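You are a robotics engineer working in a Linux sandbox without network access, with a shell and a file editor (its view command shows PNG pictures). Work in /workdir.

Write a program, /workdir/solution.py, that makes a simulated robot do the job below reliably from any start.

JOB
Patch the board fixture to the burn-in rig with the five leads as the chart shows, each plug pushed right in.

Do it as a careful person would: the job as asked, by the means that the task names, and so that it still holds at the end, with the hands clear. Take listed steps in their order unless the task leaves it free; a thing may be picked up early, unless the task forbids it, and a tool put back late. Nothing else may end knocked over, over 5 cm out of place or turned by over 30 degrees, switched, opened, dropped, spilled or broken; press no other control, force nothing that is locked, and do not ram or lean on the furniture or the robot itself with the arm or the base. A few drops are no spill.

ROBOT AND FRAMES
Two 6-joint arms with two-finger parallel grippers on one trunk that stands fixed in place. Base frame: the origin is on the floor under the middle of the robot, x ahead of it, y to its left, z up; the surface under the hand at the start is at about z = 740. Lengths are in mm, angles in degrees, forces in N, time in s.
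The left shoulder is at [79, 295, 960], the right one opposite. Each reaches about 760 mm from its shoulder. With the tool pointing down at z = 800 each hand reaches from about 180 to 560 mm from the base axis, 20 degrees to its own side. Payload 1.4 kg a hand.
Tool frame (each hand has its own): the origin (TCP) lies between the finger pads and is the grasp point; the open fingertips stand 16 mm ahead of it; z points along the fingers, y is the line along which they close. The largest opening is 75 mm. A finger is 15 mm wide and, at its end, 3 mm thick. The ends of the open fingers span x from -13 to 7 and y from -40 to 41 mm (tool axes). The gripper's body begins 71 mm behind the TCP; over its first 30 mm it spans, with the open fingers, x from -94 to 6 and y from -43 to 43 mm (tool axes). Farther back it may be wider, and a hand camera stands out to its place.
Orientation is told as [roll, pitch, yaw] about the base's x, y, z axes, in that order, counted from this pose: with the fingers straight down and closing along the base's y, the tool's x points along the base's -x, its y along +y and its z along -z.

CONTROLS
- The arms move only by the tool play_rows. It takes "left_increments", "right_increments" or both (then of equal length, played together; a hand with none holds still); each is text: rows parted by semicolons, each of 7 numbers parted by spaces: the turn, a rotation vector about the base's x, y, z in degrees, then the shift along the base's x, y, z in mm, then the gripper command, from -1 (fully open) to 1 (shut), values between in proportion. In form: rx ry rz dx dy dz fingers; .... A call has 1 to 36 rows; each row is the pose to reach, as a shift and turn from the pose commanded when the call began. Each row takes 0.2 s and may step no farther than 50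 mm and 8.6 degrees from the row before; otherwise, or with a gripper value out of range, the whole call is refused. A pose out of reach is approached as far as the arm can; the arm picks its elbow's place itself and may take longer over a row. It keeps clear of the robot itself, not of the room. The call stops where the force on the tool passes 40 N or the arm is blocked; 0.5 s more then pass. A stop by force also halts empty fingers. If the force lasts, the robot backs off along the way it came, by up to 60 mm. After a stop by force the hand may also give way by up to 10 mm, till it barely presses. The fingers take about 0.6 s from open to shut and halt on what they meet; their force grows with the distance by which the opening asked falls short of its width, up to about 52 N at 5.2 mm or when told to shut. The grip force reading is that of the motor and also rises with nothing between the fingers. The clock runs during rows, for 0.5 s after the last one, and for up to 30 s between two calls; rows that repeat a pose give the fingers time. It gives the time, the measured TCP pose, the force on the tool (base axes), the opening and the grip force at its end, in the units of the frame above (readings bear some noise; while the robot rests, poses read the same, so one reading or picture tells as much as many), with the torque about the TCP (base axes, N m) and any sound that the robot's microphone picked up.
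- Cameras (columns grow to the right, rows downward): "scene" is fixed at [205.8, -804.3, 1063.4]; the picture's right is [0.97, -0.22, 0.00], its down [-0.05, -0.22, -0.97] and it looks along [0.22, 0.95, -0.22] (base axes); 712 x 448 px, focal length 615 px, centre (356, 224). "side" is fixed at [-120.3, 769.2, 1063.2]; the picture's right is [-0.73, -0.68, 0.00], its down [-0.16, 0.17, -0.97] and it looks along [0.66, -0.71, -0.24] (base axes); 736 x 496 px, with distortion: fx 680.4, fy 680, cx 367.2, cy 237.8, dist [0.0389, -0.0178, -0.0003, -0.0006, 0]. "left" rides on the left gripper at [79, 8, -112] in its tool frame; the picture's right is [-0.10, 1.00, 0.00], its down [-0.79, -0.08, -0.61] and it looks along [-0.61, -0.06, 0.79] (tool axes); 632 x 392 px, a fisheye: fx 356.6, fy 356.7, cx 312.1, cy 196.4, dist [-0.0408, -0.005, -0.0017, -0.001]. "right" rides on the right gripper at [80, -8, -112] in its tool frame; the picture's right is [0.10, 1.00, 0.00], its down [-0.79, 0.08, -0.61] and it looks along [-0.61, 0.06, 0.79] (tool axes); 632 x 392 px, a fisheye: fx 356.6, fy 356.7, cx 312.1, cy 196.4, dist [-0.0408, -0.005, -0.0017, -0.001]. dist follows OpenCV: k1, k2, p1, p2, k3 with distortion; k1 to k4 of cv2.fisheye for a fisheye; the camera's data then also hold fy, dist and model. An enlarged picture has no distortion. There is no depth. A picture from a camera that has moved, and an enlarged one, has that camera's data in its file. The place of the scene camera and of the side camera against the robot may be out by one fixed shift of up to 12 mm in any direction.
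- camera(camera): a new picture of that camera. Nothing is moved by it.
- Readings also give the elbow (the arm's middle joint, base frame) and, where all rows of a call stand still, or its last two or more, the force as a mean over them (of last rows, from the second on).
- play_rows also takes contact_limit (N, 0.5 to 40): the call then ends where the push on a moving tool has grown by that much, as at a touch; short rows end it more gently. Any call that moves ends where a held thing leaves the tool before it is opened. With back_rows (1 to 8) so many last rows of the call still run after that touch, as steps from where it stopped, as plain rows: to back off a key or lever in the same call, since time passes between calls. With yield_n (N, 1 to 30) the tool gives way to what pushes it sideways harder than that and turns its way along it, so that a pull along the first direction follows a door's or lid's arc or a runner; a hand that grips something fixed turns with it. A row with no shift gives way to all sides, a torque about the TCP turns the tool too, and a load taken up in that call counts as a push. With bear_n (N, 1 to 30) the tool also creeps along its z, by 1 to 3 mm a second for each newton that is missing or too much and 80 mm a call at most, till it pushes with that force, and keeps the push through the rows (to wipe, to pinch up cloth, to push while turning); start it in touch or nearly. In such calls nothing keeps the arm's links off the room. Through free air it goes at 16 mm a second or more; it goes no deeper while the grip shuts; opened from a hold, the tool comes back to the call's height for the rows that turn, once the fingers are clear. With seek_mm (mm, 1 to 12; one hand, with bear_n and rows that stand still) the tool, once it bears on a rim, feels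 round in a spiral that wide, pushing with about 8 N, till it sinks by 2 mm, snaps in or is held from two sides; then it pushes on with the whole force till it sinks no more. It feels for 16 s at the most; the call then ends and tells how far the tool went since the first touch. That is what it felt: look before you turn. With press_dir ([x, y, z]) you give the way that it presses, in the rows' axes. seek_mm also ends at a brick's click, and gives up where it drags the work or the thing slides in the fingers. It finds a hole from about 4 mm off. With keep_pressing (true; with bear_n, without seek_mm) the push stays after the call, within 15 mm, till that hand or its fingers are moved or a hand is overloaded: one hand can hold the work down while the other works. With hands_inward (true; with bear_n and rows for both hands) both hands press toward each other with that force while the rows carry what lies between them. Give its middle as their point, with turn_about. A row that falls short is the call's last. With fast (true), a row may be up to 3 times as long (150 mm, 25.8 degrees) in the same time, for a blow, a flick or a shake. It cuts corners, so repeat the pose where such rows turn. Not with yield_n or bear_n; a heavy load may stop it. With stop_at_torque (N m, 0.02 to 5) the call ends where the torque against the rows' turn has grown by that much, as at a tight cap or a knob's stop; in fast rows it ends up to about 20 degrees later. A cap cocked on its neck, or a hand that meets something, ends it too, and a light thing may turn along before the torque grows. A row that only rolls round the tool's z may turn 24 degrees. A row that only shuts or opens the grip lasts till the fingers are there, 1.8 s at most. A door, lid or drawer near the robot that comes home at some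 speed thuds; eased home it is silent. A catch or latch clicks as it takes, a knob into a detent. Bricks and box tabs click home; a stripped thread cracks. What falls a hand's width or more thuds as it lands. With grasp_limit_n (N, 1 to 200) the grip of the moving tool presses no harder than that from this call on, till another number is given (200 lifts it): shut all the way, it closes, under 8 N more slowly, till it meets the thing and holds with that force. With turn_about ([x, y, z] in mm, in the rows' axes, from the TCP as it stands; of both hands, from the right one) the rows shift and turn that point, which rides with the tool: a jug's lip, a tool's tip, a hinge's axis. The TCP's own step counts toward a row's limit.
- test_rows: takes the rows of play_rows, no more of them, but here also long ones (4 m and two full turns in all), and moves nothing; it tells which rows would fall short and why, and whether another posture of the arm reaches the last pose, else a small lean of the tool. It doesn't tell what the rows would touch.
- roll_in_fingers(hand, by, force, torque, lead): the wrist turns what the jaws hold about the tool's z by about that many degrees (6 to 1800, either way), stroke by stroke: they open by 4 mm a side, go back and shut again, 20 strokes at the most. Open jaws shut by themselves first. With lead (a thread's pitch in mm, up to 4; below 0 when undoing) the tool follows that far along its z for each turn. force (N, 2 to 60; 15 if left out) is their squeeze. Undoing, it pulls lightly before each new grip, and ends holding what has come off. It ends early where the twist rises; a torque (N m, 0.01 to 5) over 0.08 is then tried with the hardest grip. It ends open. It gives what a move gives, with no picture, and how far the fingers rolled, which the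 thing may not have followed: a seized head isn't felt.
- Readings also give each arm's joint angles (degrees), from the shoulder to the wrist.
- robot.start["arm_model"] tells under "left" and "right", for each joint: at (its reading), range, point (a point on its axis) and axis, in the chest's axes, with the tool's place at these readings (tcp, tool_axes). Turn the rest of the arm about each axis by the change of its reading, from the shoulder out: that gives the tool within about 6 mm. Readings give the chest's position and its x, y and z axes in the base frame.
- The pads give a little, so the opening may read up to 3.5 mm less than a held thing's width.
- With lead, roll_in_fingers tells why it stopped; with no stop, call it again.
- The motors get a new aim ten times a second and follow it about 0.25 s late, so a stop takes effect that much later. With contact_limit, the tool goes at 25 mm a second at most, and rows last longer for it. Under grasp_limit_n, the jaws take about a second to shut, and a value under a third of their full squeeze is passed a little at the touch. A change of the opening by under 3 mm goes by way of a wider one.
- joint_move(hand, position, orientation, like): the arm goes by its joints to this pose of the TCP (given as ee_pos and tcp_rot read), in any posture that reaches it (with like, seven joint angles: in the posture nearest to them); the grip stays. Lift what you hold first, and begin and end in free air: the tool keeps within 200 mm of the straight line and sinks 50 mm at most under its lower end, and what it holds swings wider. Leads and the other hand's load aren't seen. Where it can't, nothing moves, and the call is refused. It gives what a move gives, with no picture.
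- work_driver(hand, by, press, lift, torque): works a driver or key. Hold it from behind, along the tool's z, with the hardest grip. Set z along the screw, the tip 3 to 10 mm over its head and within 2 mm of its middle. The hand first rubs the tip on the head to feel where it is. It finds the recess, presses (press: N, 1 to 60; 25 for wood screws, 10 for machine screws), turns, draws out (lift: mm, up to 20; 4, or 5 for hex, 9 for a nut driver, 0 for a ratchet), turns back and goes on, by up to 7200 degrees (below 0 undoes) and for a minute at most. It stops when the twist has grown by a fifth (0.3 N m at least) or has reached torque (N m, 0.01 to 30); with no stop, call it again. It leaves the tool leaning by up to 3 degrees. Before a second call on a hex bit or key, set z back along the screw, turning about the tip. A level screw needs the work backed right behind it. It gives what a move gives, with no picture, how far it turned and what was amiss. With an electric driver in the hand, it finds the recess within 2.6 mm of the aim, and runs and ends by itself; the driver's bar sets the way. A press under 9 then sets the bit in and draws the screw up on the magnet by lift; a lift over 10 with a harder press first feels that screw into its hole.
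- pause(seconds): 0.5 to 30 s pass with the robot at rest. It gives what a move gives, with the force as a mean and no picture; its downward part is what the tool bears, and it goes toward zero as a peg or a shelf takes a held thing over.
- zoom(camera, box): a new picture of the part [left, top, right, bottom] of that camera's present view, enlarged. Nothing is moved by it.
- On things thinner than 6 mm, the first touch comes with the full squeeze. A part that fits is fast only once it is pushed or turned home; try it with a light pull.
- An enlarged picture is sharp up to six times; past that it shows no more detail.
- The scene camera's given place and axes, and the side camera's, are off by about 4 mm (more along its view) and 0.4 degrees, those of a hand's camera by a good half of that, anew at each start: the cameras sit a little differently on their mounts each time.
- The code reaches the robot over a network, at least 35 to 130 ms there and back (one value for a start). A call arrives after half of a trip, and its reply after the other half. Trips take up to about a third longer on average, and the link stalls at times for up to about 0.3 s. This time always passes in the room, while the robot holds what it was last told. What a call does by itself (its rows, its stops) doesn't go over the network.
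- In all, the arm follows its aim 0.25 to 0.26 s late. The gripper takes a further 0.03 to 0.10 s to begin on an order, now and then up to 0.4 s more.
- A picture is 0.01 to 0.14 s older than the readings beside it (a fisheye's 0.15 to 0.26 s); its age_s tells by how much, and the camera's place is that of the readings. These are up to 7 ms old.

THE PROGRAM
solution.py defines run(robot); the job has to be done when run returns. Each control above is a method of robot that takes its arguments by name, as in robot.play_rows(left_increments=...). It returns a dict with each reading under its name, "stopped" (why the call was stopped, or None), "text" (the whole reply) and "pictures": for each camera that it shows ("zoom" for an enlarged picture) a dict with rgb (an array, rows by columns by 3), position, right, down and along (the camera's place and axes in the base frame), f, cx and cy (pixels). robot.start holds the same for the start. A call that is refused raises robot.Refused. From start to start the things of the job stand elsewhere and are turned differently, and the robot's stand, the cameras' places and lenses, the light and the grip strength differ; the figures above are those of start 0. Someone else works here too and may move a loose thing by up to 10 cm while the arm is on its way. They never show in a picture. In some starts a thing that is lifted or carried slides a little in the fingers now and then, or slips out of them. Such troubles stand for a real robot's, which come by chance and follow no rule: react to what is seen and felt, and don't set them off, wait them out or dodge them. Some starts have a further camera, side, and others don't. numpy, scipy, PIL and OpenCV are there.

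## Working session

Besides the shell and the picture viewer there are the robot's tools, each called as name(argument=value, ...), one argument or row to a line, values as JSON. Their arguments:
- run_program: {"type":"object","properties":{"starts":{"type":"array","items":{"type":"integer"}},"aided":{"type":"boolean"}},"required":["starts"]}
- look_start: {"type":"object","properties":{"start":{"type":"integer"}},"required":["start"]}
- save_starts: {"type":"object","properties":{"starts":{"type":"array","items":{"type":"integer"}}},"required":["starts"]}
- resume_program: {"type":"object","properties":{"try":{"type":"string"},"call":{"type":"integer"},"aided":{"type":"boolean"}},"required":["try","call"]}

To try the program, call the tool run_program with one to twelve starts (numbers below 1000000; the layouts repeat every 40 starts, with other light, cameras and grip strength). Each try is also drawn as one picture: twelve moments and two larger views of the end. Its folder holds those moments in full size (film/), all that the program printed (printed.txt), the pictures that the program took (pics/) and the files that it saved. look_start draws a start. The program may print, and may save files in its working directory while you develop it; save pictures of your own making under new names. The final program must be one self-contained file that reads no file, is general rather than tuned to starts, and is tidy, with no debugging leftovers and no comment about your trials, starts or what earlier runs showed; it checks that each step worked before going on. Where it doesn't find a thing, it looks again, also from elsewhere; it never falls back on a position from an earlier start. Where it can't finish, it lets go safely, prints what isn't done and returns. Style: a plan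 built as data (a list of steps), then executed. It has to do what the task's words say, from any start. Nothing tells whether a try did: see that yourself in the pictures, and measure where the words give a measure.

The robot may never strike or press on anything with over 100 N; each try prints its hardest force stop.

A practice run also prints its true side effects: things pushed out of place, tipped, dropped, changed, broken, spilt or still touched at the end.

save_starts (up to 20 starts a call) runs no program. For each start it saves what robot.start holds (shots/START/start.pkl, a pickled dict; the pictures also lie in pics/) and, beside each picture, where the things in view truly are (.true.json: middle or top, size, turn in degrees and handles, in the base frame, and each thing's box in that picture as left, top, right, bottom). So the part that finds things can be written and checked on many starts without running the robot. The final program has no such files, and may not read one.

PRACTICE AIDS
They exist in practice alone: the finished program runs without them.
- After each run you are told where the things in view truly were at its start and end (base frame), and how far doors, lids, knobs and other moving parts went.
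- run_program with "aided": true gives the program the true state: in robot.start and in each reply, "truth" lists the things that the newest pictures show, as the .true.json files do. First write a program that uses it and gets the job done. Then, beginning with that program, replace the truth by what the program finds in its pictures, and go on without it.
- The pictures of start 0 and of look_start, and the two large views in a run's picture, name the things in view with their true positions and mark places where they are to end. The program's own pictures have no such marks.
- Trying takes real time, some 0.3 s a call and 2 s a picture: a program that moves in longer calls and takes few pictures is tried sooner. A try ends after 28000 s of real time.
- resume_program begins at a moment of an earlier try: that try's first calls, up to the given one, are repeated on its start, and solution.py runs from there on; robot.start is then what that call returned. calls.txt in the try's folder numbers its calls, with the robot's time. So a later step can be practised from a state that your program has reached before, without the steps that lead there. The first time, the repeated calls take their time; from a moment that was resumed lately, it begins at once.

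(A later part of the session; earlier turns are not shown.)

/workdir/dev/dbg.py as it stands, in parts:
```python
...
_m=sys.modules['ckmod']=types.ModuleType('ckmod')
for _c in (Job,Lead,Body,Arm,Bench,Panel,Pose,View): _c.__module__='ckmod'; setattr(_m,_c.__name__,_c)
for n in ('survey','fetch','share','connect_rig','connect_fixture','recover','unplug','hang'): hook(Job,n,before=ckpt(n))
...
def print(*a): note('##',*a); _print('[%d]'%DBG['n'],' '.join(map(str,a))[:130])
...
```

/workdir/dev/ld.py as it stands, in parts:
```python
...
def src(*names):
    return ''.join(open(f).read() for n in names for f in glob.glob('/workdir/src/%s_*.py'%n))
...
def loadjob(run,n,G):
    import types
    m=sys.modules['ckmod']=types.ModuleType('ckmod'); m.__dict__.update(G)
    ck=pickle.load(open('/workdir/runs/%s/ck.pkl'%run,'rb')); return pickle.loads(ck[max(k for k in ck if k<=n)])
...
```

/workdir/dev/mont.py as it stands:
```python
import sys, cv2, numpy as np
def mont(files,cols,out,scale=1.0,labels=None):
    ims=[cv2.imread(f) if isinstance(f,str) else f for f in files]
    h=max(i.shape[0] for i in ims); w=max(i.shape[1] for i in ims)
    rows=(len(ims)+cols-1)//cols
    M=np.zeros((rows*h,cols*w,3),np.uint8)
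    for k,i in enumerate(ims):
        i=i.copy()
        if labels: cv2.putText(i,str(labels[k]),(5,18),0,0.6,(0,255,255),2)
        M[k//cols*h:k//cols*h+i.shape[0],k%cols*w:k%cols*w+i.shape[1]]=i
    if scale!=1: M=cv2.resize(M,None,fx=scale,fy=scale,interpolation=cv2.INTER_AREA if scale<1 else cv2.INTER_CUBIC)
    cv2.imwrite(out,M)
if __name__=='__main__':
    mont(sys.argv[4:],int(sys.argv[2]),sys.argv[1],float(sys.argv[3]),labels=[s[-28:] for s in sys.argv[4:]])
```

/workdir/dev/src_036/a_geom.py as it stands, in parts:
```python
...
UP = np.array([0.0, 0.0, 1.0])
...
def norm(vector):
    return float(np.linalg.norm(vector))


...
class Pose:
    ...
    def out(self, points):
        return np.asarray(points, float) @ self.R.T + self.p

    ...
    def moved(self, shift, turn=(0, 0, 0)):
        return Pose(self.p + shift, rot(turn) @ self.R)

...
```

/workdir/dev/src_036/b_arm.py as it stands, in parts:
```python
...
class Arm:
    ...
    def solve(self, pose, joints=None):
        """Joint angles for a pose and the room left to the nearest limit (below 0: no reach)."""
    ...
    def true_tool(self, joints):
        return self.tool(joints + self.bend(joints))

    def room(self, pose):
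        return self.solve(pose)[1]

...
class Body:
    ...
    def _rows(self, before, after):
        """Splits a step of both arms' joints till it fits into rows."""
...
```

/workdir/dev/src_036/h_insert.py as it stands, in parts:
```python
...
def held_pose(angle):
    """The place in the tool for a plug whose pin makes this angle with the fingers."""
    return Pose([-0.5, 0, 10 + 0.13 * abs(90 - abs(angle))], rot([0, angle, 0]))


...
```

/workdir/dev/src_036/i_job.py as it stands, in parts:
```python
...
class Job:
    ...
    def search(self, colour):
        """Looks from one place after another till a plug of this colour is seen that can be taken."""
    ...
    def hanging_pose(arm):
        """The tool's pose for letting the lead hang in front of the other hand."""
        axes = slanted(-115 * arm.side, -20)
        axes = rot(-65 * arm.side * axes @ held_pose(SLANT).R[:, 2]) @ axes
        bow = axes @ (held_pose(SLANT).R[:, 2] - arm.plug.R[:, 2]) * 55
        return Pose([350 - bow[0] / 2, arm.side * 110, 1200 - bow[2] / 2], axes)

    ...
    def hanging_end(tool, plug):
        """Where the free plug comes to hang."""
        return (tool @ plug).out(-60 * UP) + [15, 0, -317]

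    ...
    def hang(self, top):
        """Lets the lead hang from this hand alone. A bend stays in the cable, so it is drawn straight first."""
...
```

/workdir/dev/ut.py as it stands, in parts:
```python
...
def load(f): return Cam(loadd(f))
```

View /workdir/runs/036_start0/film.png

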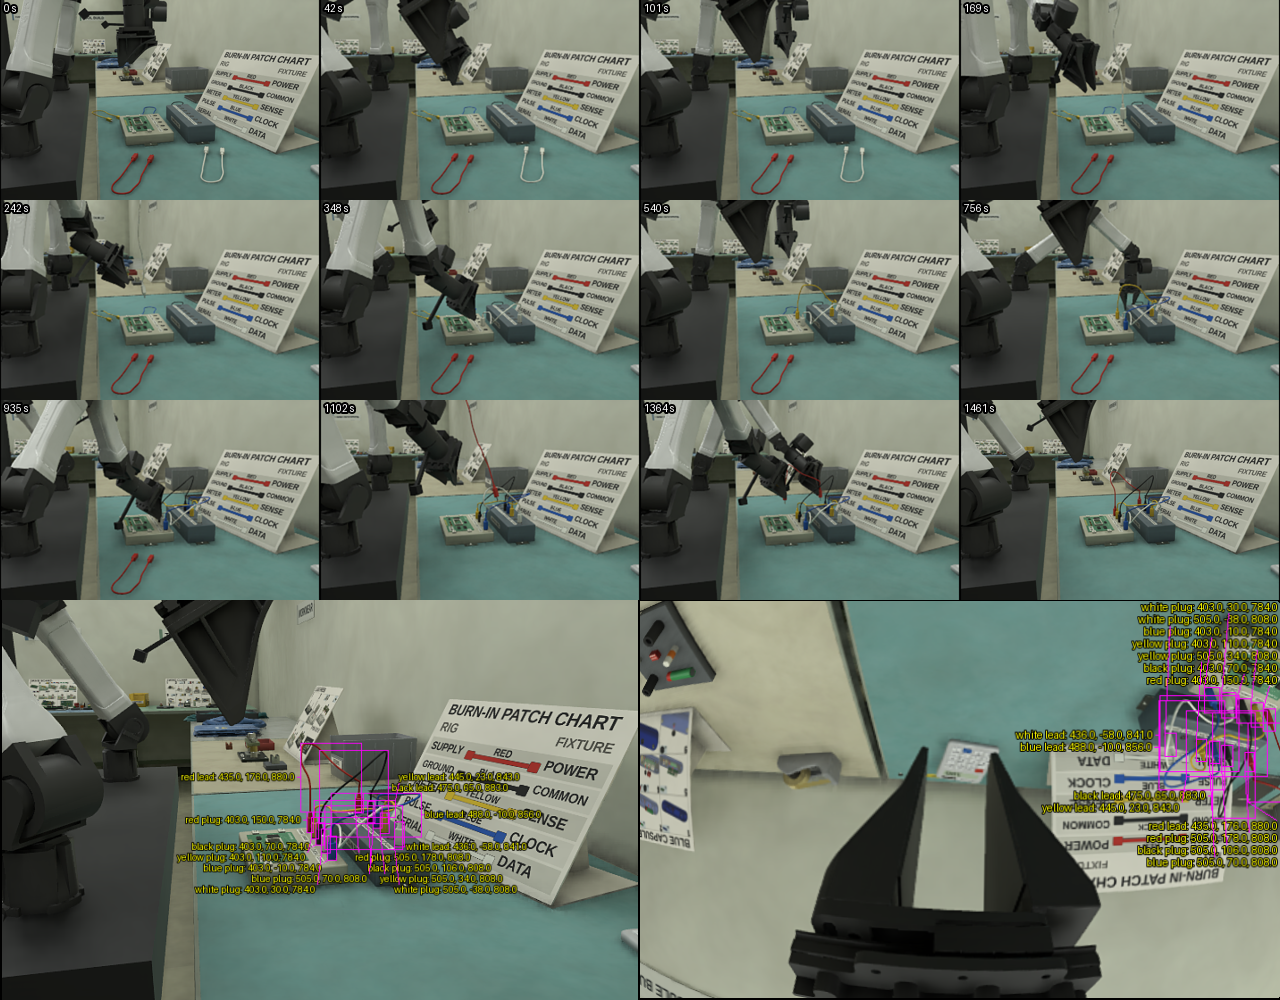

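```bash
cd /workdir/dev; cat ld.py; cat > q1.py <<'E'
from ld import *
import pickle
st,log=pickle.load(open('../runs/036_start10/log.pkl','rb'))
for n,e in enumerate(log,1):
    if 233<=n<=247 and e[0]=='move':
        r=e[2]; print(n,*[np.round(r[h+k]) for h in('left','right') for k in('_ee_pos','_tcp_rot','_ft_force')],r['left_width'],r['right_width'],r['clock'])
E
python q1.py; sed -n 234,246p ../runs/036_start10/calls.txt | cut -c1-150; ls ../runs/036_start10/film | head -20
```

```text
import sys,glob,json,pickle,cv2,numpy as np
np.set_printoptions(precision=2,suppress=True,linewidth=200)
def src(*names):
    return ''.join(open(f).read() for n in names for f in glob.glob('/workdir/src/%s_*.py'%n))
def loadd(f):
    d=json.load(open(f.replace('.png','.json'))); d['rgb']=cv2.imread(f)[...,::-1].copy(); return d
def loadrun(run):
    d='/workdir/runs/%s/'%run; st,log=pickle.load(open(d+'log.pkl','rb'))
    fs=[f for f in sorted(glob.glob(d+'pics/*.png'),key=lambda f:int(f.split('/')[-1].split('_')[0])) if '/000_' not in f]
    pics=[e for e in log if e[0]=='pic']; fs=fs[:-3] if 'VERDICT' in open(d+'notes.txt').read() or any('scene' in f for f in fs[-3:]) else fs; fs=fs[len(fs)-len(pics):]
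    return st,log,[dict(file=f,cam=e[2],tag=e[3],arms=e[4],truth=e[5]) for f,e in zip(fs,pics)]
def draw(view,pix,ok=None,im=None):
    im=view.rgb[...,::-1].copy() if im is None else im
    for i,p in enumerate(pix):
        if np.abs(p).max()<5000: cv2.circle(im,tuple(int(v) for v in (p-.5)*16),12,(0,255,0) if ok is None or ok[i] else (0,0,255),-1,cv2.LINE_AA,4)
    return im
from mont import mont
def view_of(p,G):
    v=G['View'](loadd(p['file'])); A=p['arms'][p['cam']]; v.pose=G['Pose'](*A['cam']); m=G['Pose'](*A['mount'])
    class X: width=A['width']
    for part in G['Arm'].gripper(X): cv2.fillConvexPoly(v.clear,cv2.convexHull(v.pixels(m.into(part)).astype(np.int32)),0)
    return v
def panels_of(st,G):
    P=G['Panel'](5,40.),G['Panel'](7,36.)
    for p,e in zip(P,st['extra']): p.pose=G['Pose'](*e)
    return P
def loadjob(run,n,G):
    import types
    m=sys.modules['ckmod']=types.ModuleType('ckmod'); m.__dict__.update(G)
    ck=pickle.load(open('/workdir/runs/%s/ck.pkl'%run,'rb')); return pickle.loads(ck[max(k for k in ck if k<=n)])
def picn(log,pics,n):
    return pics[[e[1] for e in log if e[0]=='pic'].index(n)]
234 [ 338.  122. 1195.] [ 59.  -0. -81.] [-0.  2. -3.] [336. 184. 895.] [  7. -58.  52.] [-1. -1.  0.] 10.9 15.5 601.4
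236 [ 355.   93. 1032.] [ -4. -54. -25.] [ 2. -2.  3.] [ 356.  -72. 1033.] [  1. -56.  32.] [ 1.  2. -1.] 10.9 15.5 604.9
237 [337.  76. 973.] [-38.  12.  25.] [-0. -0.  1.] [ 357.  -92. 1112.] [-46. -28.  75.] [ 0. -1.  0.] 10.9 15.5 609.3
238 [336.  78. 971.] [-37.  11.  25.] [ 0. -0. -0.] [ 353.  -91. 1097.] [-44. -28.  75.] [ 1.  0. -0.] 10.9 15.5 614.3
239 [ 355.   98. 1025.] [ -6. -52. -22.] [2. 1. 1.] [ 356.  -78. 1044.] [ -0. -56.  32.] [2. 1. 1.] 10.9 15.5 617.7
240 [373.  95. 978.] [ 6. 57. 87.] [-4. -1.  1.] [ 345.  -95. 1196.] [-60.  -2.  87.] [-1. -2. -3.] 10.9 15.5 624.7
241 [384. 117. 957.] [ 6. 62. 87.] [-2. -5.  5.] [ 345.  -86. 1186.] [-58.  -2.  88.] [ 2.  1. -6.] 10.9 15.5 626.8
242 [385. 127. 939.] [ 8. 57. 90.] [ 1. -0.  1.] [ 347.  -92. 1194.] [-60.  -1.  87.] [ 0. -0. -2.] 50.0 15.5 628.6
243 [ 350.  206. 1018.] [  1. -55. -91.] [2. 1. 0.] [ 347.  -92. 1195.] [-60.  -1.  87.] [ 1.  1. -1.] 50.0 15.5 636.5
244 [ 350.  206. 1018.] [  2. -55. -93.] [2. 1. 1.] [ 347.  -92. 1195.] [-60.  -1.  87.] [-0.  0. -2.] 50.0 15.5 637.4
245 [357.  83. 955.] [ -6. -56. -87.] [-1.  0.  0.] [ 347.  -92. 1195.] [-60.  -1.  87.] [-0.  0. -1.] 30.0 15.5 640.0
246 [357.  83. 955.] [ -6. -56. -87.] [-1.  1.  1.] [ 347.  -92. 1196.] [-60.  -1.  87.] [ 0.  1. -1.] 30.0 15.5 642.0
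234 601.4 s play_rows
235 601.5 s zoom
236 604.9 s play_rows
237 609.3 s play_rows
238 614.3 s play_rows
239 617.7 s play_rows
240 624.7 s play_rows
241 626.8 s play_rows
242 628.6 s play_rows
243 636.5 s play_rows
244 637.4 s play_rows
245 640.0 s play_rows
246 642.0 s pause
00_0s.png
01_44s.png
02_93s.png
03_146s.png
04_225s.png
05_322s.png
06_464s.png
07_651s.png
08_899s.png
09_1054s.png
10_1235s.png
11_1348s.png
```

```bash
cd /workdir/dev; cat > q2.py <<'E'
from ld import *
G={'__name__':'ckmod'}; exec(src(*'abcdefghij'),G); globals().update({k:v for k,v in G.items() if k[0]!='_'})
np.set_printoptions(precision=0,suppress=True,linewidth=200)
j=loadjob('036_start10',235,G); L,R=j.arms
print(L.limits.T)
def fake(paths,pressing=False):
    body=j.body; count=max(len(p) for p in paths.values())
    full=[[a.aim]+list(paths.get(a,[])) for a in j.arms]
    steps=np.array([p+p[-1:]*(count+1-len(p)) for p in full]).swapaxes(0,1)
    rows=[r for a,b in zip(steps,steps[1:]) for r in body._rows(a,b)]
    print('play',len(rows))
    for i,r in enumerate(rows):
        if i%2==0 and all(a.plug for a in j.arms):
            P=[a.true_tool(q)@a.plug for a,q in zip(j.arms,r)]; ro=[p.out(-35*UP) for p in P]
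            print(i+1,ro[0],-100*P[0].R[:,2],ro[1],-100*P[1].R[:,2],'d%.0f'%norm(ro[0]-ro[1]),'cam',*[(a.true_tool(q)@a.mount).p for a,q in zip(j.arms,r)])
    for a,q in zip(j.arms,rows[-1]): a.aim=a.joints=q
j.body.play=fake
j.hang(R)
E
python q2.py
```

```text
[[-148.  -88.   20.  -88.    2. -118.]
 [ 173.  118.  175.   88.  178.  118.]]
play 13
1 [ 347.  144. 1184.] [-14.  98. -11.] [360. 159. 924.] [  4.  -4. 100.] d261 cam [ 240.  180. 1248.] [275.  36. 892.]
3 [ 348.  138. 1147.] [-20.  93. -30.] [362. 115. 949.] [  3.  -3. 100.] d200 cam [ 242.  182. 1210.] [269.  -2. 918.]
5 [ 348.  130. 1112.] [-26.  84. -47.] [364.  71. 974.] [  2.  -3. 100.] d151 cam [ 243.  182. 1170.] [263. -39. 944.]
7 [ 348.  121. 1078.] [-33.  71. -62.] [367.  26. 999.] [  2.  -2. 100.] d124 cam [ 244.  180. 1130.] [258. -76. 970.]
9 [ 348.  111. 1045.] [-40.  55. -73.] [ 369.  -18. 1024.] [  1.  -1. 100.] d132 cam [ 244.  175. 1091.] [ 253. -112.  995.]
11 [ 348.  100. 1014.] [-47.  37. -81.] [ 371.  -62. 1049.] [  1.  -1. 100.] d167 cam [ 244.  168. 1052.] [ 248. -148. 1021.]
13 [349.  94. 999.] [-50.  27. -82.] [ 372.  -84. 1062.] [  1.  -0. 100.] d191 cam [ 243.  164. 1033.] [ 247. -166. 1033.]
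play 32
1 [343.  89. 986.] [-59.  21. -78.] [ 373.  -83. 1068.] [ -2.   7. 100.] d193 cam [ 239.  157. 1028.] [ 249. -168. 1043.]
3 [333.  81. 971.] [-73.  11. -67.] [ 374.  -82. 1078.] [-5. 18. 98.] d199 cam [ 234.  148. 1025.] [ 253. -172. 1058.]
5 [326.  77. 964.] [-81.   3. -59.] [ 374.  -81. 1085.] [-8. 26. 96.] d204 cam [ 231.  141. 1026.] [ 255. -174. 1070.]
7 [320.  72. 959.] [-87.  -4. -48.] [ 374.  -80. 1092.] [-10.  33.  94.] d210 cam [ 229.  135. 1028.] [ 256. -177. 1082.]
9 [315.  68. 956.] [-92. -12. -37.] [ 374.  -80. 1100.] [-13.  40.  91.] d215 cam [ 229.  129. 1032.] [ 258. -179. 1095.]
11 [311.  63. 954.] [-95. -20. -24.] [ 373.  -80. 1108.] [-15.  47.  87.] d219 cam [ 231.  124. 1039.] [ 259. -181. 1108.]
13 [308.  59. 955.] [-96. -27. -11.] [ 371.  -79. 1116.] [-18.  53.  83.] d222 cam [ 236.  119. 1046.] [ 259. -183. 1122.]
15 [307.  56. 958.] [-94. -35.   3.] [ 370.  -79. 1125.] [-21.  59.  78.] d224 cam [ 243.  115. 1054.] [ 260. -184. 1137.]
17 [309.  53. 961.] [-89. -41.  17.] [ 368.  -79. 1134.] [-24.  65.  72.] d226 cam [ 252.  112. 1063.] [ 260. -185. 1153.]
19 [312.  50. 966.] [-83. -47.  31.] [ 366.  -79. 1144.] [-26.  70.  66.] d226 cam [ 265.  110. 1072.] [ 259. -185. 1169.]
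21 [318.  49. 971.] [-74. -52.  43.] [ 364.  -79. 1154.] [-29.  75.  60.] d227 cam [ 280.  110. 1080.] [ 258. -185. 1185.]
23 [326.  49. 977.] [-62. -56.  55.] [ 361.  -79. 1164.] [-32.  79.  53.] d229 cam [ 298.  112. 1088.] [ 257. -184. 1202.]
25 [337.  50. 983.] [-49. -58.  65.] [ 358.  -79. 1174.] [-34.  82.  46.] d232 cam [ 319.  116. 1094.] [ 256. -183. 1219.]
27 [349.  52. 988.] [-34. -58.  74.] [ 355.  -79. 1185.] [-37.  85.  38.] d237 cam [ 341.  122. 1098.] [ 253. -181. 1236.]
29 [364.  56. 992.] [-18. -57.  80.] [ 351.  -79. 1196.] [-39.  87.  30.] d245 cam [ 365.  130. 1100.] [ 251. -178. 1254.]
31 [372.  59. 994.] [-10. -56.  82.] [ 350.  -79. 1202.] [-40.  88.  26.] d250 cam [ 377.  136. 1100.] [ 249. -176. 1262.]
play 8
1 [373.  63. 988.] [-10. -56.  82.] [ 350.  -79. 1202.] [-40.  88.  26.] d258 cam [ 378.  140. 1093.] [ 249. -176. 1262.]
3 [374.  72. 975.] [-10. -56.  82.] [ 350.  -79. 1202.] [-40.  88.  26.] d274 cam [ 380.  149. 1080.] [ 249. -176. 1262.]
5 [376.  81. 962.] [-10. -56.  82.] [ 350.  -79. 1202.] [-40.  88.  26.] d289 cam [ 382.  157. 1067.] [ 249. -176. 1262.]
7 [378.  90. 949.] [-10. -56.  82.] [ 350.  -79. 1202.] [-40.  88.  26.] d305 cam [ 383.  166. 1055.] [ 249. -176. 1262.]
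play 5
play 38
```

```bash
cd /workdir; f(){ awk -v a=$2 -v b=$3 '$1>=a && $1<=b' runs/036_start$1/notes.txt | cut -c1-150; echo; }; f 3 36 80; f 10 108 145; f 10 308 345; f 26 140 180
```

```text
  37  lying 14 None None sh0.24 sc0.37 T:whi [  10.3 -187.5  -55.6] t90
  38  lying 14 None None sh0.44 sc0.42 T:whi [  12.7 -216.8  -57.6] t90
  39  lying 14 None None sh0.37 sc0.40 T:blu [-79.5 125.5 -54.3] t90
  42  lying 14 [ 563.8 -148.6  741.8] 120 dip-0 q1.54 sh0.81 sc0.73 T:whi [-7.8 -6.4  4.2] t90
  43  lying 14 [ 527.  -170.9  738.4] 120 dip0 q1.52 sh0.80 sc0.73 T:whi [-10.   -5.1   7.6] t90
  43  grasp right [ 527.  -170.9  738.4] (90, 0)
  46  lying 14 [ 563.9 -150.5  737. ] 120 dip-0 q1.57 sh0.82 sc0.75 T:whi [-7.9 -4.5  9. ] t90
  47  lying 14 [ 525.5 -172.8  737.1] 120 dip0 q1.44 sh0.70 sc0.75 T:whi [-8.5 -3.2  8.9] t90
  47  grasp right [ 525.5 -172.8  737.1] (55.0, -16)
  50  lying 14 [ 562.  -148.1  733.4] 120 dip-0 q1.53 sh0.76 sc0.77 T:whi [-6.  -6.9 12.6] t90
  51  lying 14 [ 522.8 -171.2  735.4] 120 dip-0 q1.61 sh0.85 sc0.76 T:whi [-5.8 -4.8 10.6] t90
  51  grasp right [ 522.8 -171.2  735.4] (55.0, -16)
  54  lying 16 [ 522.7 -170.2  736.2] 120 dip-0 q1.66 sh0.89 sc0.78 T:whi [-5.7 -5.8  9.8] t90
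  56  lying 7 None None sh0.29 sc0.54 T:whi [-5.7  4.2  9.8] t90
  56 ## Pick up the white lead: the white plug is no longer there
  56 RECOVER
  61 FETCH white
  64  lying 14 None None sh0.43 sc0.41 T:whi [  11.8 -217.1  -58.1] t90
  65  lying 14 None None sh0.38 sc0.37 T:blu [-84.1 155.1 -57.3] t90
  68  lying 14 [ 565.7 -148.7  738.3] 120 dip-0 q1.57 sh0.84 sc0.73 T:whi [-9.7 -6.3  7.7] t90
  69  lying 14 [ 526.1 -160.1  739.3] 120 dip0 q1.50 sh0.78 sc0.71 T:whi [-9.1 -5.9  6.7] t90
  69  grasp right [ 565.7 -148.7  738.3] (90, -8)
  72  lying 14 [ 523.9 -161.8  741.5] 120 dip0 q1.47 sh0.76 sc0.71 T:whi [-6.9 -4.2  4.5] t90
  73  lying 14 [ 563.2 -150.9  738.6] 120 dip0 q1.48 sh0.73 sc0.74 T:whi [-7.2 -4.1  7.4] t90
  73  grasp right [ 563.2 -150.9  738.6] (90, -8)
  76  lying 16 [ 562.7 -150.6  738.8] 120 dip0 q1.51 sh0.77 sc0.74 T:whi [-6.7 -4.4  7.2] t90
  78  lying 7 [ 562.5 -150.7  738.6] 120 dip-0 q1.26 sh0.62 sc0.64 T:whi [-6.5 -4.3  7.4] t90

 108   STOP None [('heard', 'snap')]
 110   tip [ -1.8  -0.1 -14.4] tr0.58 ps0.97 [-2.   0.  20.1] a56 s-0 r-1 F [ 0.2  0.8 10.2] T:whi [-5.   7.2  1.2] t1
 115 FETCH yellow
 118  lying 14 [308.3 286.9 739.7] -129 dip-0 q1.30 sh0.71 sc0.59 T:yel [-14.3   3.1   6.3] t90
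 118  grasp left [308.3 286.9 739.7] (55.0, 0)
 121  lying 14 [302.9 289.9 736.5] -128 dip-0 q1.56 sh0.80 sc0.77 T:yel [-8.9  0.1  9.5] t90
 122  lying 14 [335.4 257.5 736.5] -131 dip-0 q1.62 sh0.85 sc0.77 T:yel [-8.4  1.5  9.5] t90
 122  grasp left [302.9 289.9 736.5] (55.0, 0)
 125  lying 16 [303.3 289.7 738.5] -129 dip-0 q1.61 sh0.84 sc0.77 T:yel [-9.3  0.3  7.5] t90
 127  lying 7 None None sh0.35 sc0.50 T:yel [-17.3 -16.7   7.5] t90
 127 ## Pick up the yellow lead: the yellow plug is no longer there
 127 RECOVER
 132 FETCH yellow
 135  lying 14 [299.9 270.1 742.6] -131 dip-0 q1.66 sh0.87 sc0.79 T:yel [-13.9   2.9   3.4] t90
 136  lying 14 [339.9 255.2 738.8] -131 dip-0 q1.44 sh0.80 sc0.64 T:yel [-12.9   3.8   7.2] t90
 136  grasp left [339.9 255.2 738.8] (55.0, 0)
 139  lying 14 [295.6 274.4 737.7] -130 dip-0 q1.72 sh0.92 sc0.79 T:yel [-9.6 -1.4  8.3] t90
 140  lying 14 [336.4 258.1 738. ] -130 dip-0 q1.70 sh0.89 sc0.81 T:yel [-9.4  0.9  8. ] t90
 140  grasp left [336.4 258.1 738. ] (55.0, 0)
 143  lying 16 [336.  256.9 737.3] -131 dip-0 q1.61 sh0.84 sc0.78 T:yel [-9.   2.1  8.7] t90
 145  lying 7 [337.2 256.7 739.1] -131 dip-0 q1.58 sh0.76 sc0.82 T:yel [-10.2   2.3   6.9] t90

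 312 FETCH black
 315  lying 14 [578.1 238.3 734.1] -104 dip-0 q1.36 sh0.68 sc0.67 T:bla [-18.1  10.7  11.9] t90
 316  lying 14 [531.9 247.1 739.9] -104 dip-0 q1.34 sh0.70 sc0.65 T:bla [-14.9  10.9   6.1] t90
 316  grasp left [531.9 247.1 739.9] (55.0, 8)
 319  lying 14 [571.8 238.7 732.8] -104 dip0 q1.48 sh0.73 sc0.74 T:bla [-11.8  10.3  13.2] t90
 320  lying 14 [528.  249.1 732.5] -103 dip0 q1.53 sh0.76 sc0.77 T:bla [-11.    8.9  13.5] t90
 320  grasp left [528.  249.1 732.5] (55.0, 8)
 323  lying 16 [526.2 249.5 735.3] -103 dip0 q1.59 sh0.81 sc0.78 T:bla [-9.2  8.5 10.7] t90
 325  lying 7 None None sh0.37 sc0.53 T:bla [-7.2 -5.5 10.7] t90
 325 ## Pick up the black lead: the black plug is no longer there
 325 RECOVER
 330 FETCH black
 333  lying 14 [571.2 234.3 746.9] -105 dip-0 q1.34 sh0.63 sc0.71 T:bla [-11.2  14.7  -0.9] t90
 334  lying 14 [533.1 233.  740.3] -105 dip-0 q1.46 sh0.80 sc0.66 T:bla [-14.1  11.    5.7] t90
 334  grasp left [533.1 233.  740.3] (90, 0)
 337  lying 14 [572.  242.4 739.2] -104 dip-0 q1.51 sh0.81 sc0.70 T:bla [-12.    6.6   6.8] t90
 338  lying 14 [530.8 240.3 733.5] -105 dip0 q1.39 sh0.70 sc0.69 T:bla [-11.8   3.7  12.5] t90
 338  grasp left [572.  242.4 739.2] (75, 8)
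 341  lying 16 [571.1 240.8 737.7] -103 dip0 q1.54 sh0.73 sc0.81 T:bla [-11.1   8.2   8.3] t90
 343  lying 7 [571.6 240.6 737.9] -103 dip-0 q1.33 sh0.63 sc0.70 T:bla [-11.6   8.4   8.1] t90

 144 FETCH yellow
 151  lying 14 [375.7 290.  740.5] -122 dip-0 q1.41 sh0.63 sc0.78 T:yel [3.3 8.  5.5] t90
 152  lying 14 [336.7 311.4 741.5] -123 dip0 q1.63 sh0.85 sc0.79 T:yel [3.3 6.6 4.5] t90
 152  grasp left [336.7 311.4 741.5] (55.0, 0)
 155  lying 14 [372.5 291.7 737.4] -123 dip-0 q1.57 sh0.78 sc0.78 T:yel [6.5 6.3 8.6] t90
 156  lying 14 [333.3 313.5 739. ] -122 dip-0 q1.61 sh0.82 sc0.79 T:yel [6.7 4.5 7. ] t90
 156  grasp left [333.3 313.5 739. ] (55.0, 0)
 159  lying 16 [333.1 311.6 740.2] -122 dip-0 q1.51 sh0.73 sc0.77 T:yel [6.9 6.4 5.8] t90
 161  lying 7 None None sh0.42 sc0.50 T:yel [  1.9 -11.6   5.8] t90
 161 ## Pick up the yellow lead: the yellow plug is no longer there
 161 RECOVER
 166 FETCH yellow
 173  lying 14 [376.4 289.6 743.9] -123 dip0 q1.58 sh0.80 sc0.78 T:yel [2.6 8.4 2.1] t90
 174  lying 14 [335.2 297.1 740.8] -123 dip-0 q1.59 sh0.82 sc0.77 T:yel [2.8 6.9 5.2] t90
 174  grasp left [376.4 289.6 743.9] (55.0, 16)
 177  lying 14 [372.9 291.1 737.7] -123 dip-0 q1.65 sh0.86 sc0.79 T:yel [6.1 6.9 8.3] t90
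 178  lying 14 [331.5 298.4 738.5] -123 dip-0 q1.48 sh0.70 sc0.78 T:yel [6.5 5.6 7.5] t90
 178  grasp left [372.9 291.1 737.7] (55.0, 16)
```

```bash
cd /workdir/dev; cat > q3.py <<'E'
from ld import *
G={'__name__':'ckmod'}; exec(src(*'abcdefghij'),G); globals().update({k:v for k,v in G.items() if k[0]!='_'})
np.set_printoptions(precision=0,suppress=True,linewidth=200)
j=loadjob('036_start10',235,G); L,R=j.arms
for a in (55,90,-90):
    L.plug=held_pose(a); h=j.hanging_pose(L); print(a,h.p,j.hanging_end(h,L.plug),'%.0f'%L.room(h))
    for dz in (0,50,90):
        for dx in (-80,-50,0,30):
            print('  dz',dz,'dx',dx,np.array([L.room(h.moved([dx,dy,dz])) for dy in (-250,-200,-150,-100,-50,0,50,100,150,200,250)]))
print(L.solve(h)[0])
E
python q3.py; grep -n "def fit_outline" -A42 ../src/c_board.py
```

```text
55 [ 350.  110. 1200.] [353.  59. 891.] 21
  dz 0 dx -80 [-101.  -66.  -32.  -23.  -10.   -3.    2.    7.   14.   22.   28.]
  dz 0 dx -50 [-98. -63. -29. -13.  -0.   7.  13.  19.  25.  30.  30.]
  dz 0 dx 0 [-96. -61. -27.   0.  13.  21.  27.  32.  36.  38.  30.]
  dz 0 dx 30 [-97. -62. -28.   5.  19.  26.  32.  37.  40.  38.  30.]
  dz 50 dx -80 [-132.  -98.  -67.  -38.   -4.  -19.  -11.   -4.    4.   13.   20.]
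  dz 50 dx -50 [-129.  -95.  -63.  -35.   -0.   -8.    1.    8.   14.   20.   24.]
  dz 50 dx 0 [-126.  -92.  -61.  -32.  -10.    6.   14.   20.   25.   28.   30.]
  dz 50 dx 30 [-127.  -93.  -62.  -33.   -0.   11.   19.   25.   29.   32.   30.]
  dz 90 dx -80 [-159. -126.  -96.  -69.  -39.  -19.  -27.  -16.   -6.    5.   12.]
  dz 90 dx -50 [-155. -122.  -92.  -64.  -32.   -8.  -14.   -4.    5.   12.   16.]
  dz 90 dx 0 [-152. -119.  -89.  -61.  -31.   -5.    0.    9.   15.   19.   21.]
  dz 90 dx 30 [-152. -119.  -90.  -62.  -34.   -9.    5.   13.   18.   22.   24.]
90 [ 336.  110. 1208.] [366.  51. 885.] 15
  dz 0 dx -80 [-108.  -73.  -39.   -4.  -18.  -11.   -6.   -2.    5.   16.   25.]
  dz 0 dx -50 [-104.  -69.  -35.  -25.   -7.    0.    6.   12.   19.   25.   29.]
  dz 0 dx 0 [-101.  -65.  -32.   -8.    7.   15.   22.   27.   31.   35.   30.]
  dz 0 dx 30 [-101.  -66.  -32.   -2.   14.   22.   28.   33.   36.   39.   30.]
  dz 50 dx -80 [-139. -106.  -75.  -46.  -17.  -29.  -20.  -14.   -5.    7.   16.]
  dz 50 dx -50 [-135. -101.  -70.  -42.   -9.  -16.   -7.    0.    8.   16.   21.]
  dz 50 dx 0 [-131.  -98.  -67.  -38.   -5.   -0.    9.   15.   21.   25.   27.]
  dz 50 dx 30 [-131.  -97.  -66.  -38.   -6.    6.   15.   21.   25.   28.   30.]
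  dz 90 dx -80 [-166. -134. -104.  -77.  -49.  -29.   -1.  -27.  -16.   -2.    8.]
  dz 90 dx -50 [-162. -129. -100.  -72.  -41.  -23.  -24.  -12.   -2.    7.   12.]
  dz 90 dx 0 [-157. -125.  -95.  -67.  -36.  -18.   -7.    3.   10.   15.   18.]
  dz 90 dx 30 [-157. -124.  -95.  -67.  -38.  -18.   -1.    9.   15.   18.   20.]
-90 [ 342.  110. 1207.] [359. 170. 886.] 17
  dz 0 dx -80 [-106.  -71.  -37.   -2.  -15.   -8.   -3.    2.    9.   18.   26.]
  dz 0 dx -50 [-103.  -67.  -34.  -20.   -5.    3.    9.   15.   21.   27.   30.]
  dz 0 dx 0 [-100.  -65.  -31.   -6.    9.   17.   23.   29.   33.   36.   30.]
  dz 0 dx 30 [-100.  -65.  -32.   -0.   15.   23.   29.   34.   37.   39.   30.]
  dz 50 dx -80 [-138. -104.  -73.  -44.  -13.  -25.  -17.  -10.   -2.    9.   17.]
  dz 50 dx -50 [-134. -100.  -69.  -40.   -6.  -13.   -4.    3.   11.   18.   22.]
  dz 50 dx 0 [-130.  -97.  -66.  -37.   -3.    2.   10.   17.   22.   26.   28.]
  dz 50 dx 30 [-130.  -97.  -66.  -37.   -4.    8.   16.   22.   26.   29.   30.]
  dz 90 dx -80 [-164. -132. -102.  -75.  -46.  -26.  -37.  -23.  -12.    0.    9.]
  dz 90 dx -50 [-160. -128.  -98.  -70.  -39.  -21.  -21.   -9.    0.    8.   13.]
  dz 90 dx 0 [-156. -124.  -94.  -66.  -35.  -12.   -5.    5.   12.   16.   19.]
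  dz 90 dx 30 [-156. -124.  -94.  -66.  -38.  -18.    1.   10.   16.   19.   21.]
[ 61.   1.  73.  71. 144. -42.]
23:def fit_outline(view, outline, signs, x, spread, reaches, faint=3.0, usable=True):
24-    """Draws the parameters of outline(x) -> (pixels, normals) onto the picture's edges.
25-
26-    Gives the parameters, their covariance and which points found their edge.
27-    """
28-    x, first, image = np.array(x, float), np.array(x, float), view.smooth(0.8)
29-    prior = np.diag(np.asarray(spread, float) ** -2.0)
30-    for reach in reaches:
31-        pixels, normals = outline(x)
32-        offsets = np.arange(-reach - 0.5, reach + 0.6, 0.25)
33-        strength = edge_strength(image, pixels, normals, signs, offsets)
34-        rows, inner = np.arange(len(pixels)), strength[:, 1:-1]
35-        peaks = (inner >= strength[:, :-2]) & (inner > strength[:, 2:])
36-        worth = np.sqrt(np.maximum(inner, 0)) * peaks * np.exp(-(offsets[1:-1] / reach) ** 2 / 2)
37-        best = worth.argmax(1) + 1
38-        before, top, after = (strength[rows, best + k] for k in (-1, 0, 1))
39-        found = offsets[best] + 0.125 * (after - before) / np.maximum(2 * top - before - after, 1e-3)
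40-        seen = (worth.max(1) > faint ** 0.5) & view.inside(pixels, reach + 2) & usable
41-        miss, jac = jacobian(lambda y: ((outline(y)[0] - pixels) * normals).sum(1) - found, x)
42-        step = np.zeros(len(x))
43-        for scale in np.geomspace(reach, max(0.35, reach / 8), 8):
44-            weight = seen / (1 + ((miss + jac @ step) / scale) ** 2) ** 2 / 0.8 ** 2
45-            information = jac.T @ (jac * weight[:, None]) + prior
46-            step = -np.linalg.solve(information, jac.T @ (weight * miss) + prior @ (x - first))
47-        x += step
48-    return x, np.linalg.inv(information), seen & (np.abs(miss + jac @ step) < 1.0)
49-
50-
51-def best_shift(view, pixels, normals, signs, reach, stride):
52-    """The shift in the picture that lays an outline best on edges, and its score."""
53-    image = np.log(view.smooth(0.7 * stride + 0.3) + 20)
54-    steps = np.arange(-(reach // stride), reach // stride + 1) * stride
55-    shifts = np.stack(np.meshgrid(steps, steps), -1).reshape(-1, 2)
56-    spots, across = pixels[None] + shifts[:, None], normals[None] * stride
57-    change = sample(image, spots + across) - sample(image, spots - across)
58-    strength = np.where(signs == 0, np.abs(change).mean(-1), change.mean(-1) * np.sign(signs))
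59-    score = (np.tanh(strength / 0.12) * view.inside(spots)).mean(1)
60-    return shifts[score.argmax()], score.max()
61-
62-
63-def circle(count):
64-    angles = np.arange(count) * 2 * np.pi / count
65-    return np.c_[np.cos(angles), np.sin(angles), np.zeros(count)]
```

```bash
cd /workdir; python - <<'E'
import re,glob,numpy as np
for reach in ('40','16','6','4','10'):
    T=[];F=[]
    for f in glob.glob('runs/03*/notes.txt')+glob.glob('runs/029*/notes.txt'):
        for l in open(f):
            m=re.search(r'standing %s .*sh([\d.]+) sc([\d.]+) T:\w+ \[(.*?)\]'%reach,l)
            if m: (T if np.linalg.norm([float(x) for x in m[3].split()])<34 else F).append(float(m[1])+float(m[2]))
    print(reach,len(T),np.sort(T)[:14].round(2),'false',len(F),np.sort(F)[::-1][:10].round(2))
E
```

```text
40 118 [1.18 1.25 1.29 1.31 1.32 1.32 1.38 1.38 1.38 1.4  1.41 1.41 1.41 1.41] false 17 [1.24 1.2  1.18 1.09 1.08 1.08 1.08 1.03 1.02 1.01]
16 109 [1.29 1.31 1.32 1.33 1.36 1.36 1.37 1.37 1.4  1.41 1.41 1.42 1.42 1.43] false 0 []
6 109 [1.21 1.26 1.31 1.31 1.4  1.41 1.44 1.47 1.48 1.48 1.48 1.48 1.49 1.49] false 0 []
4 108 [1.06 1.09 1.13 1.17 1.23 1.26 1.27 1.4  1.42 1.45 1.45 1.45 1.46 1.47] false 0 []
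10 1 [1.48] false 0 []
```

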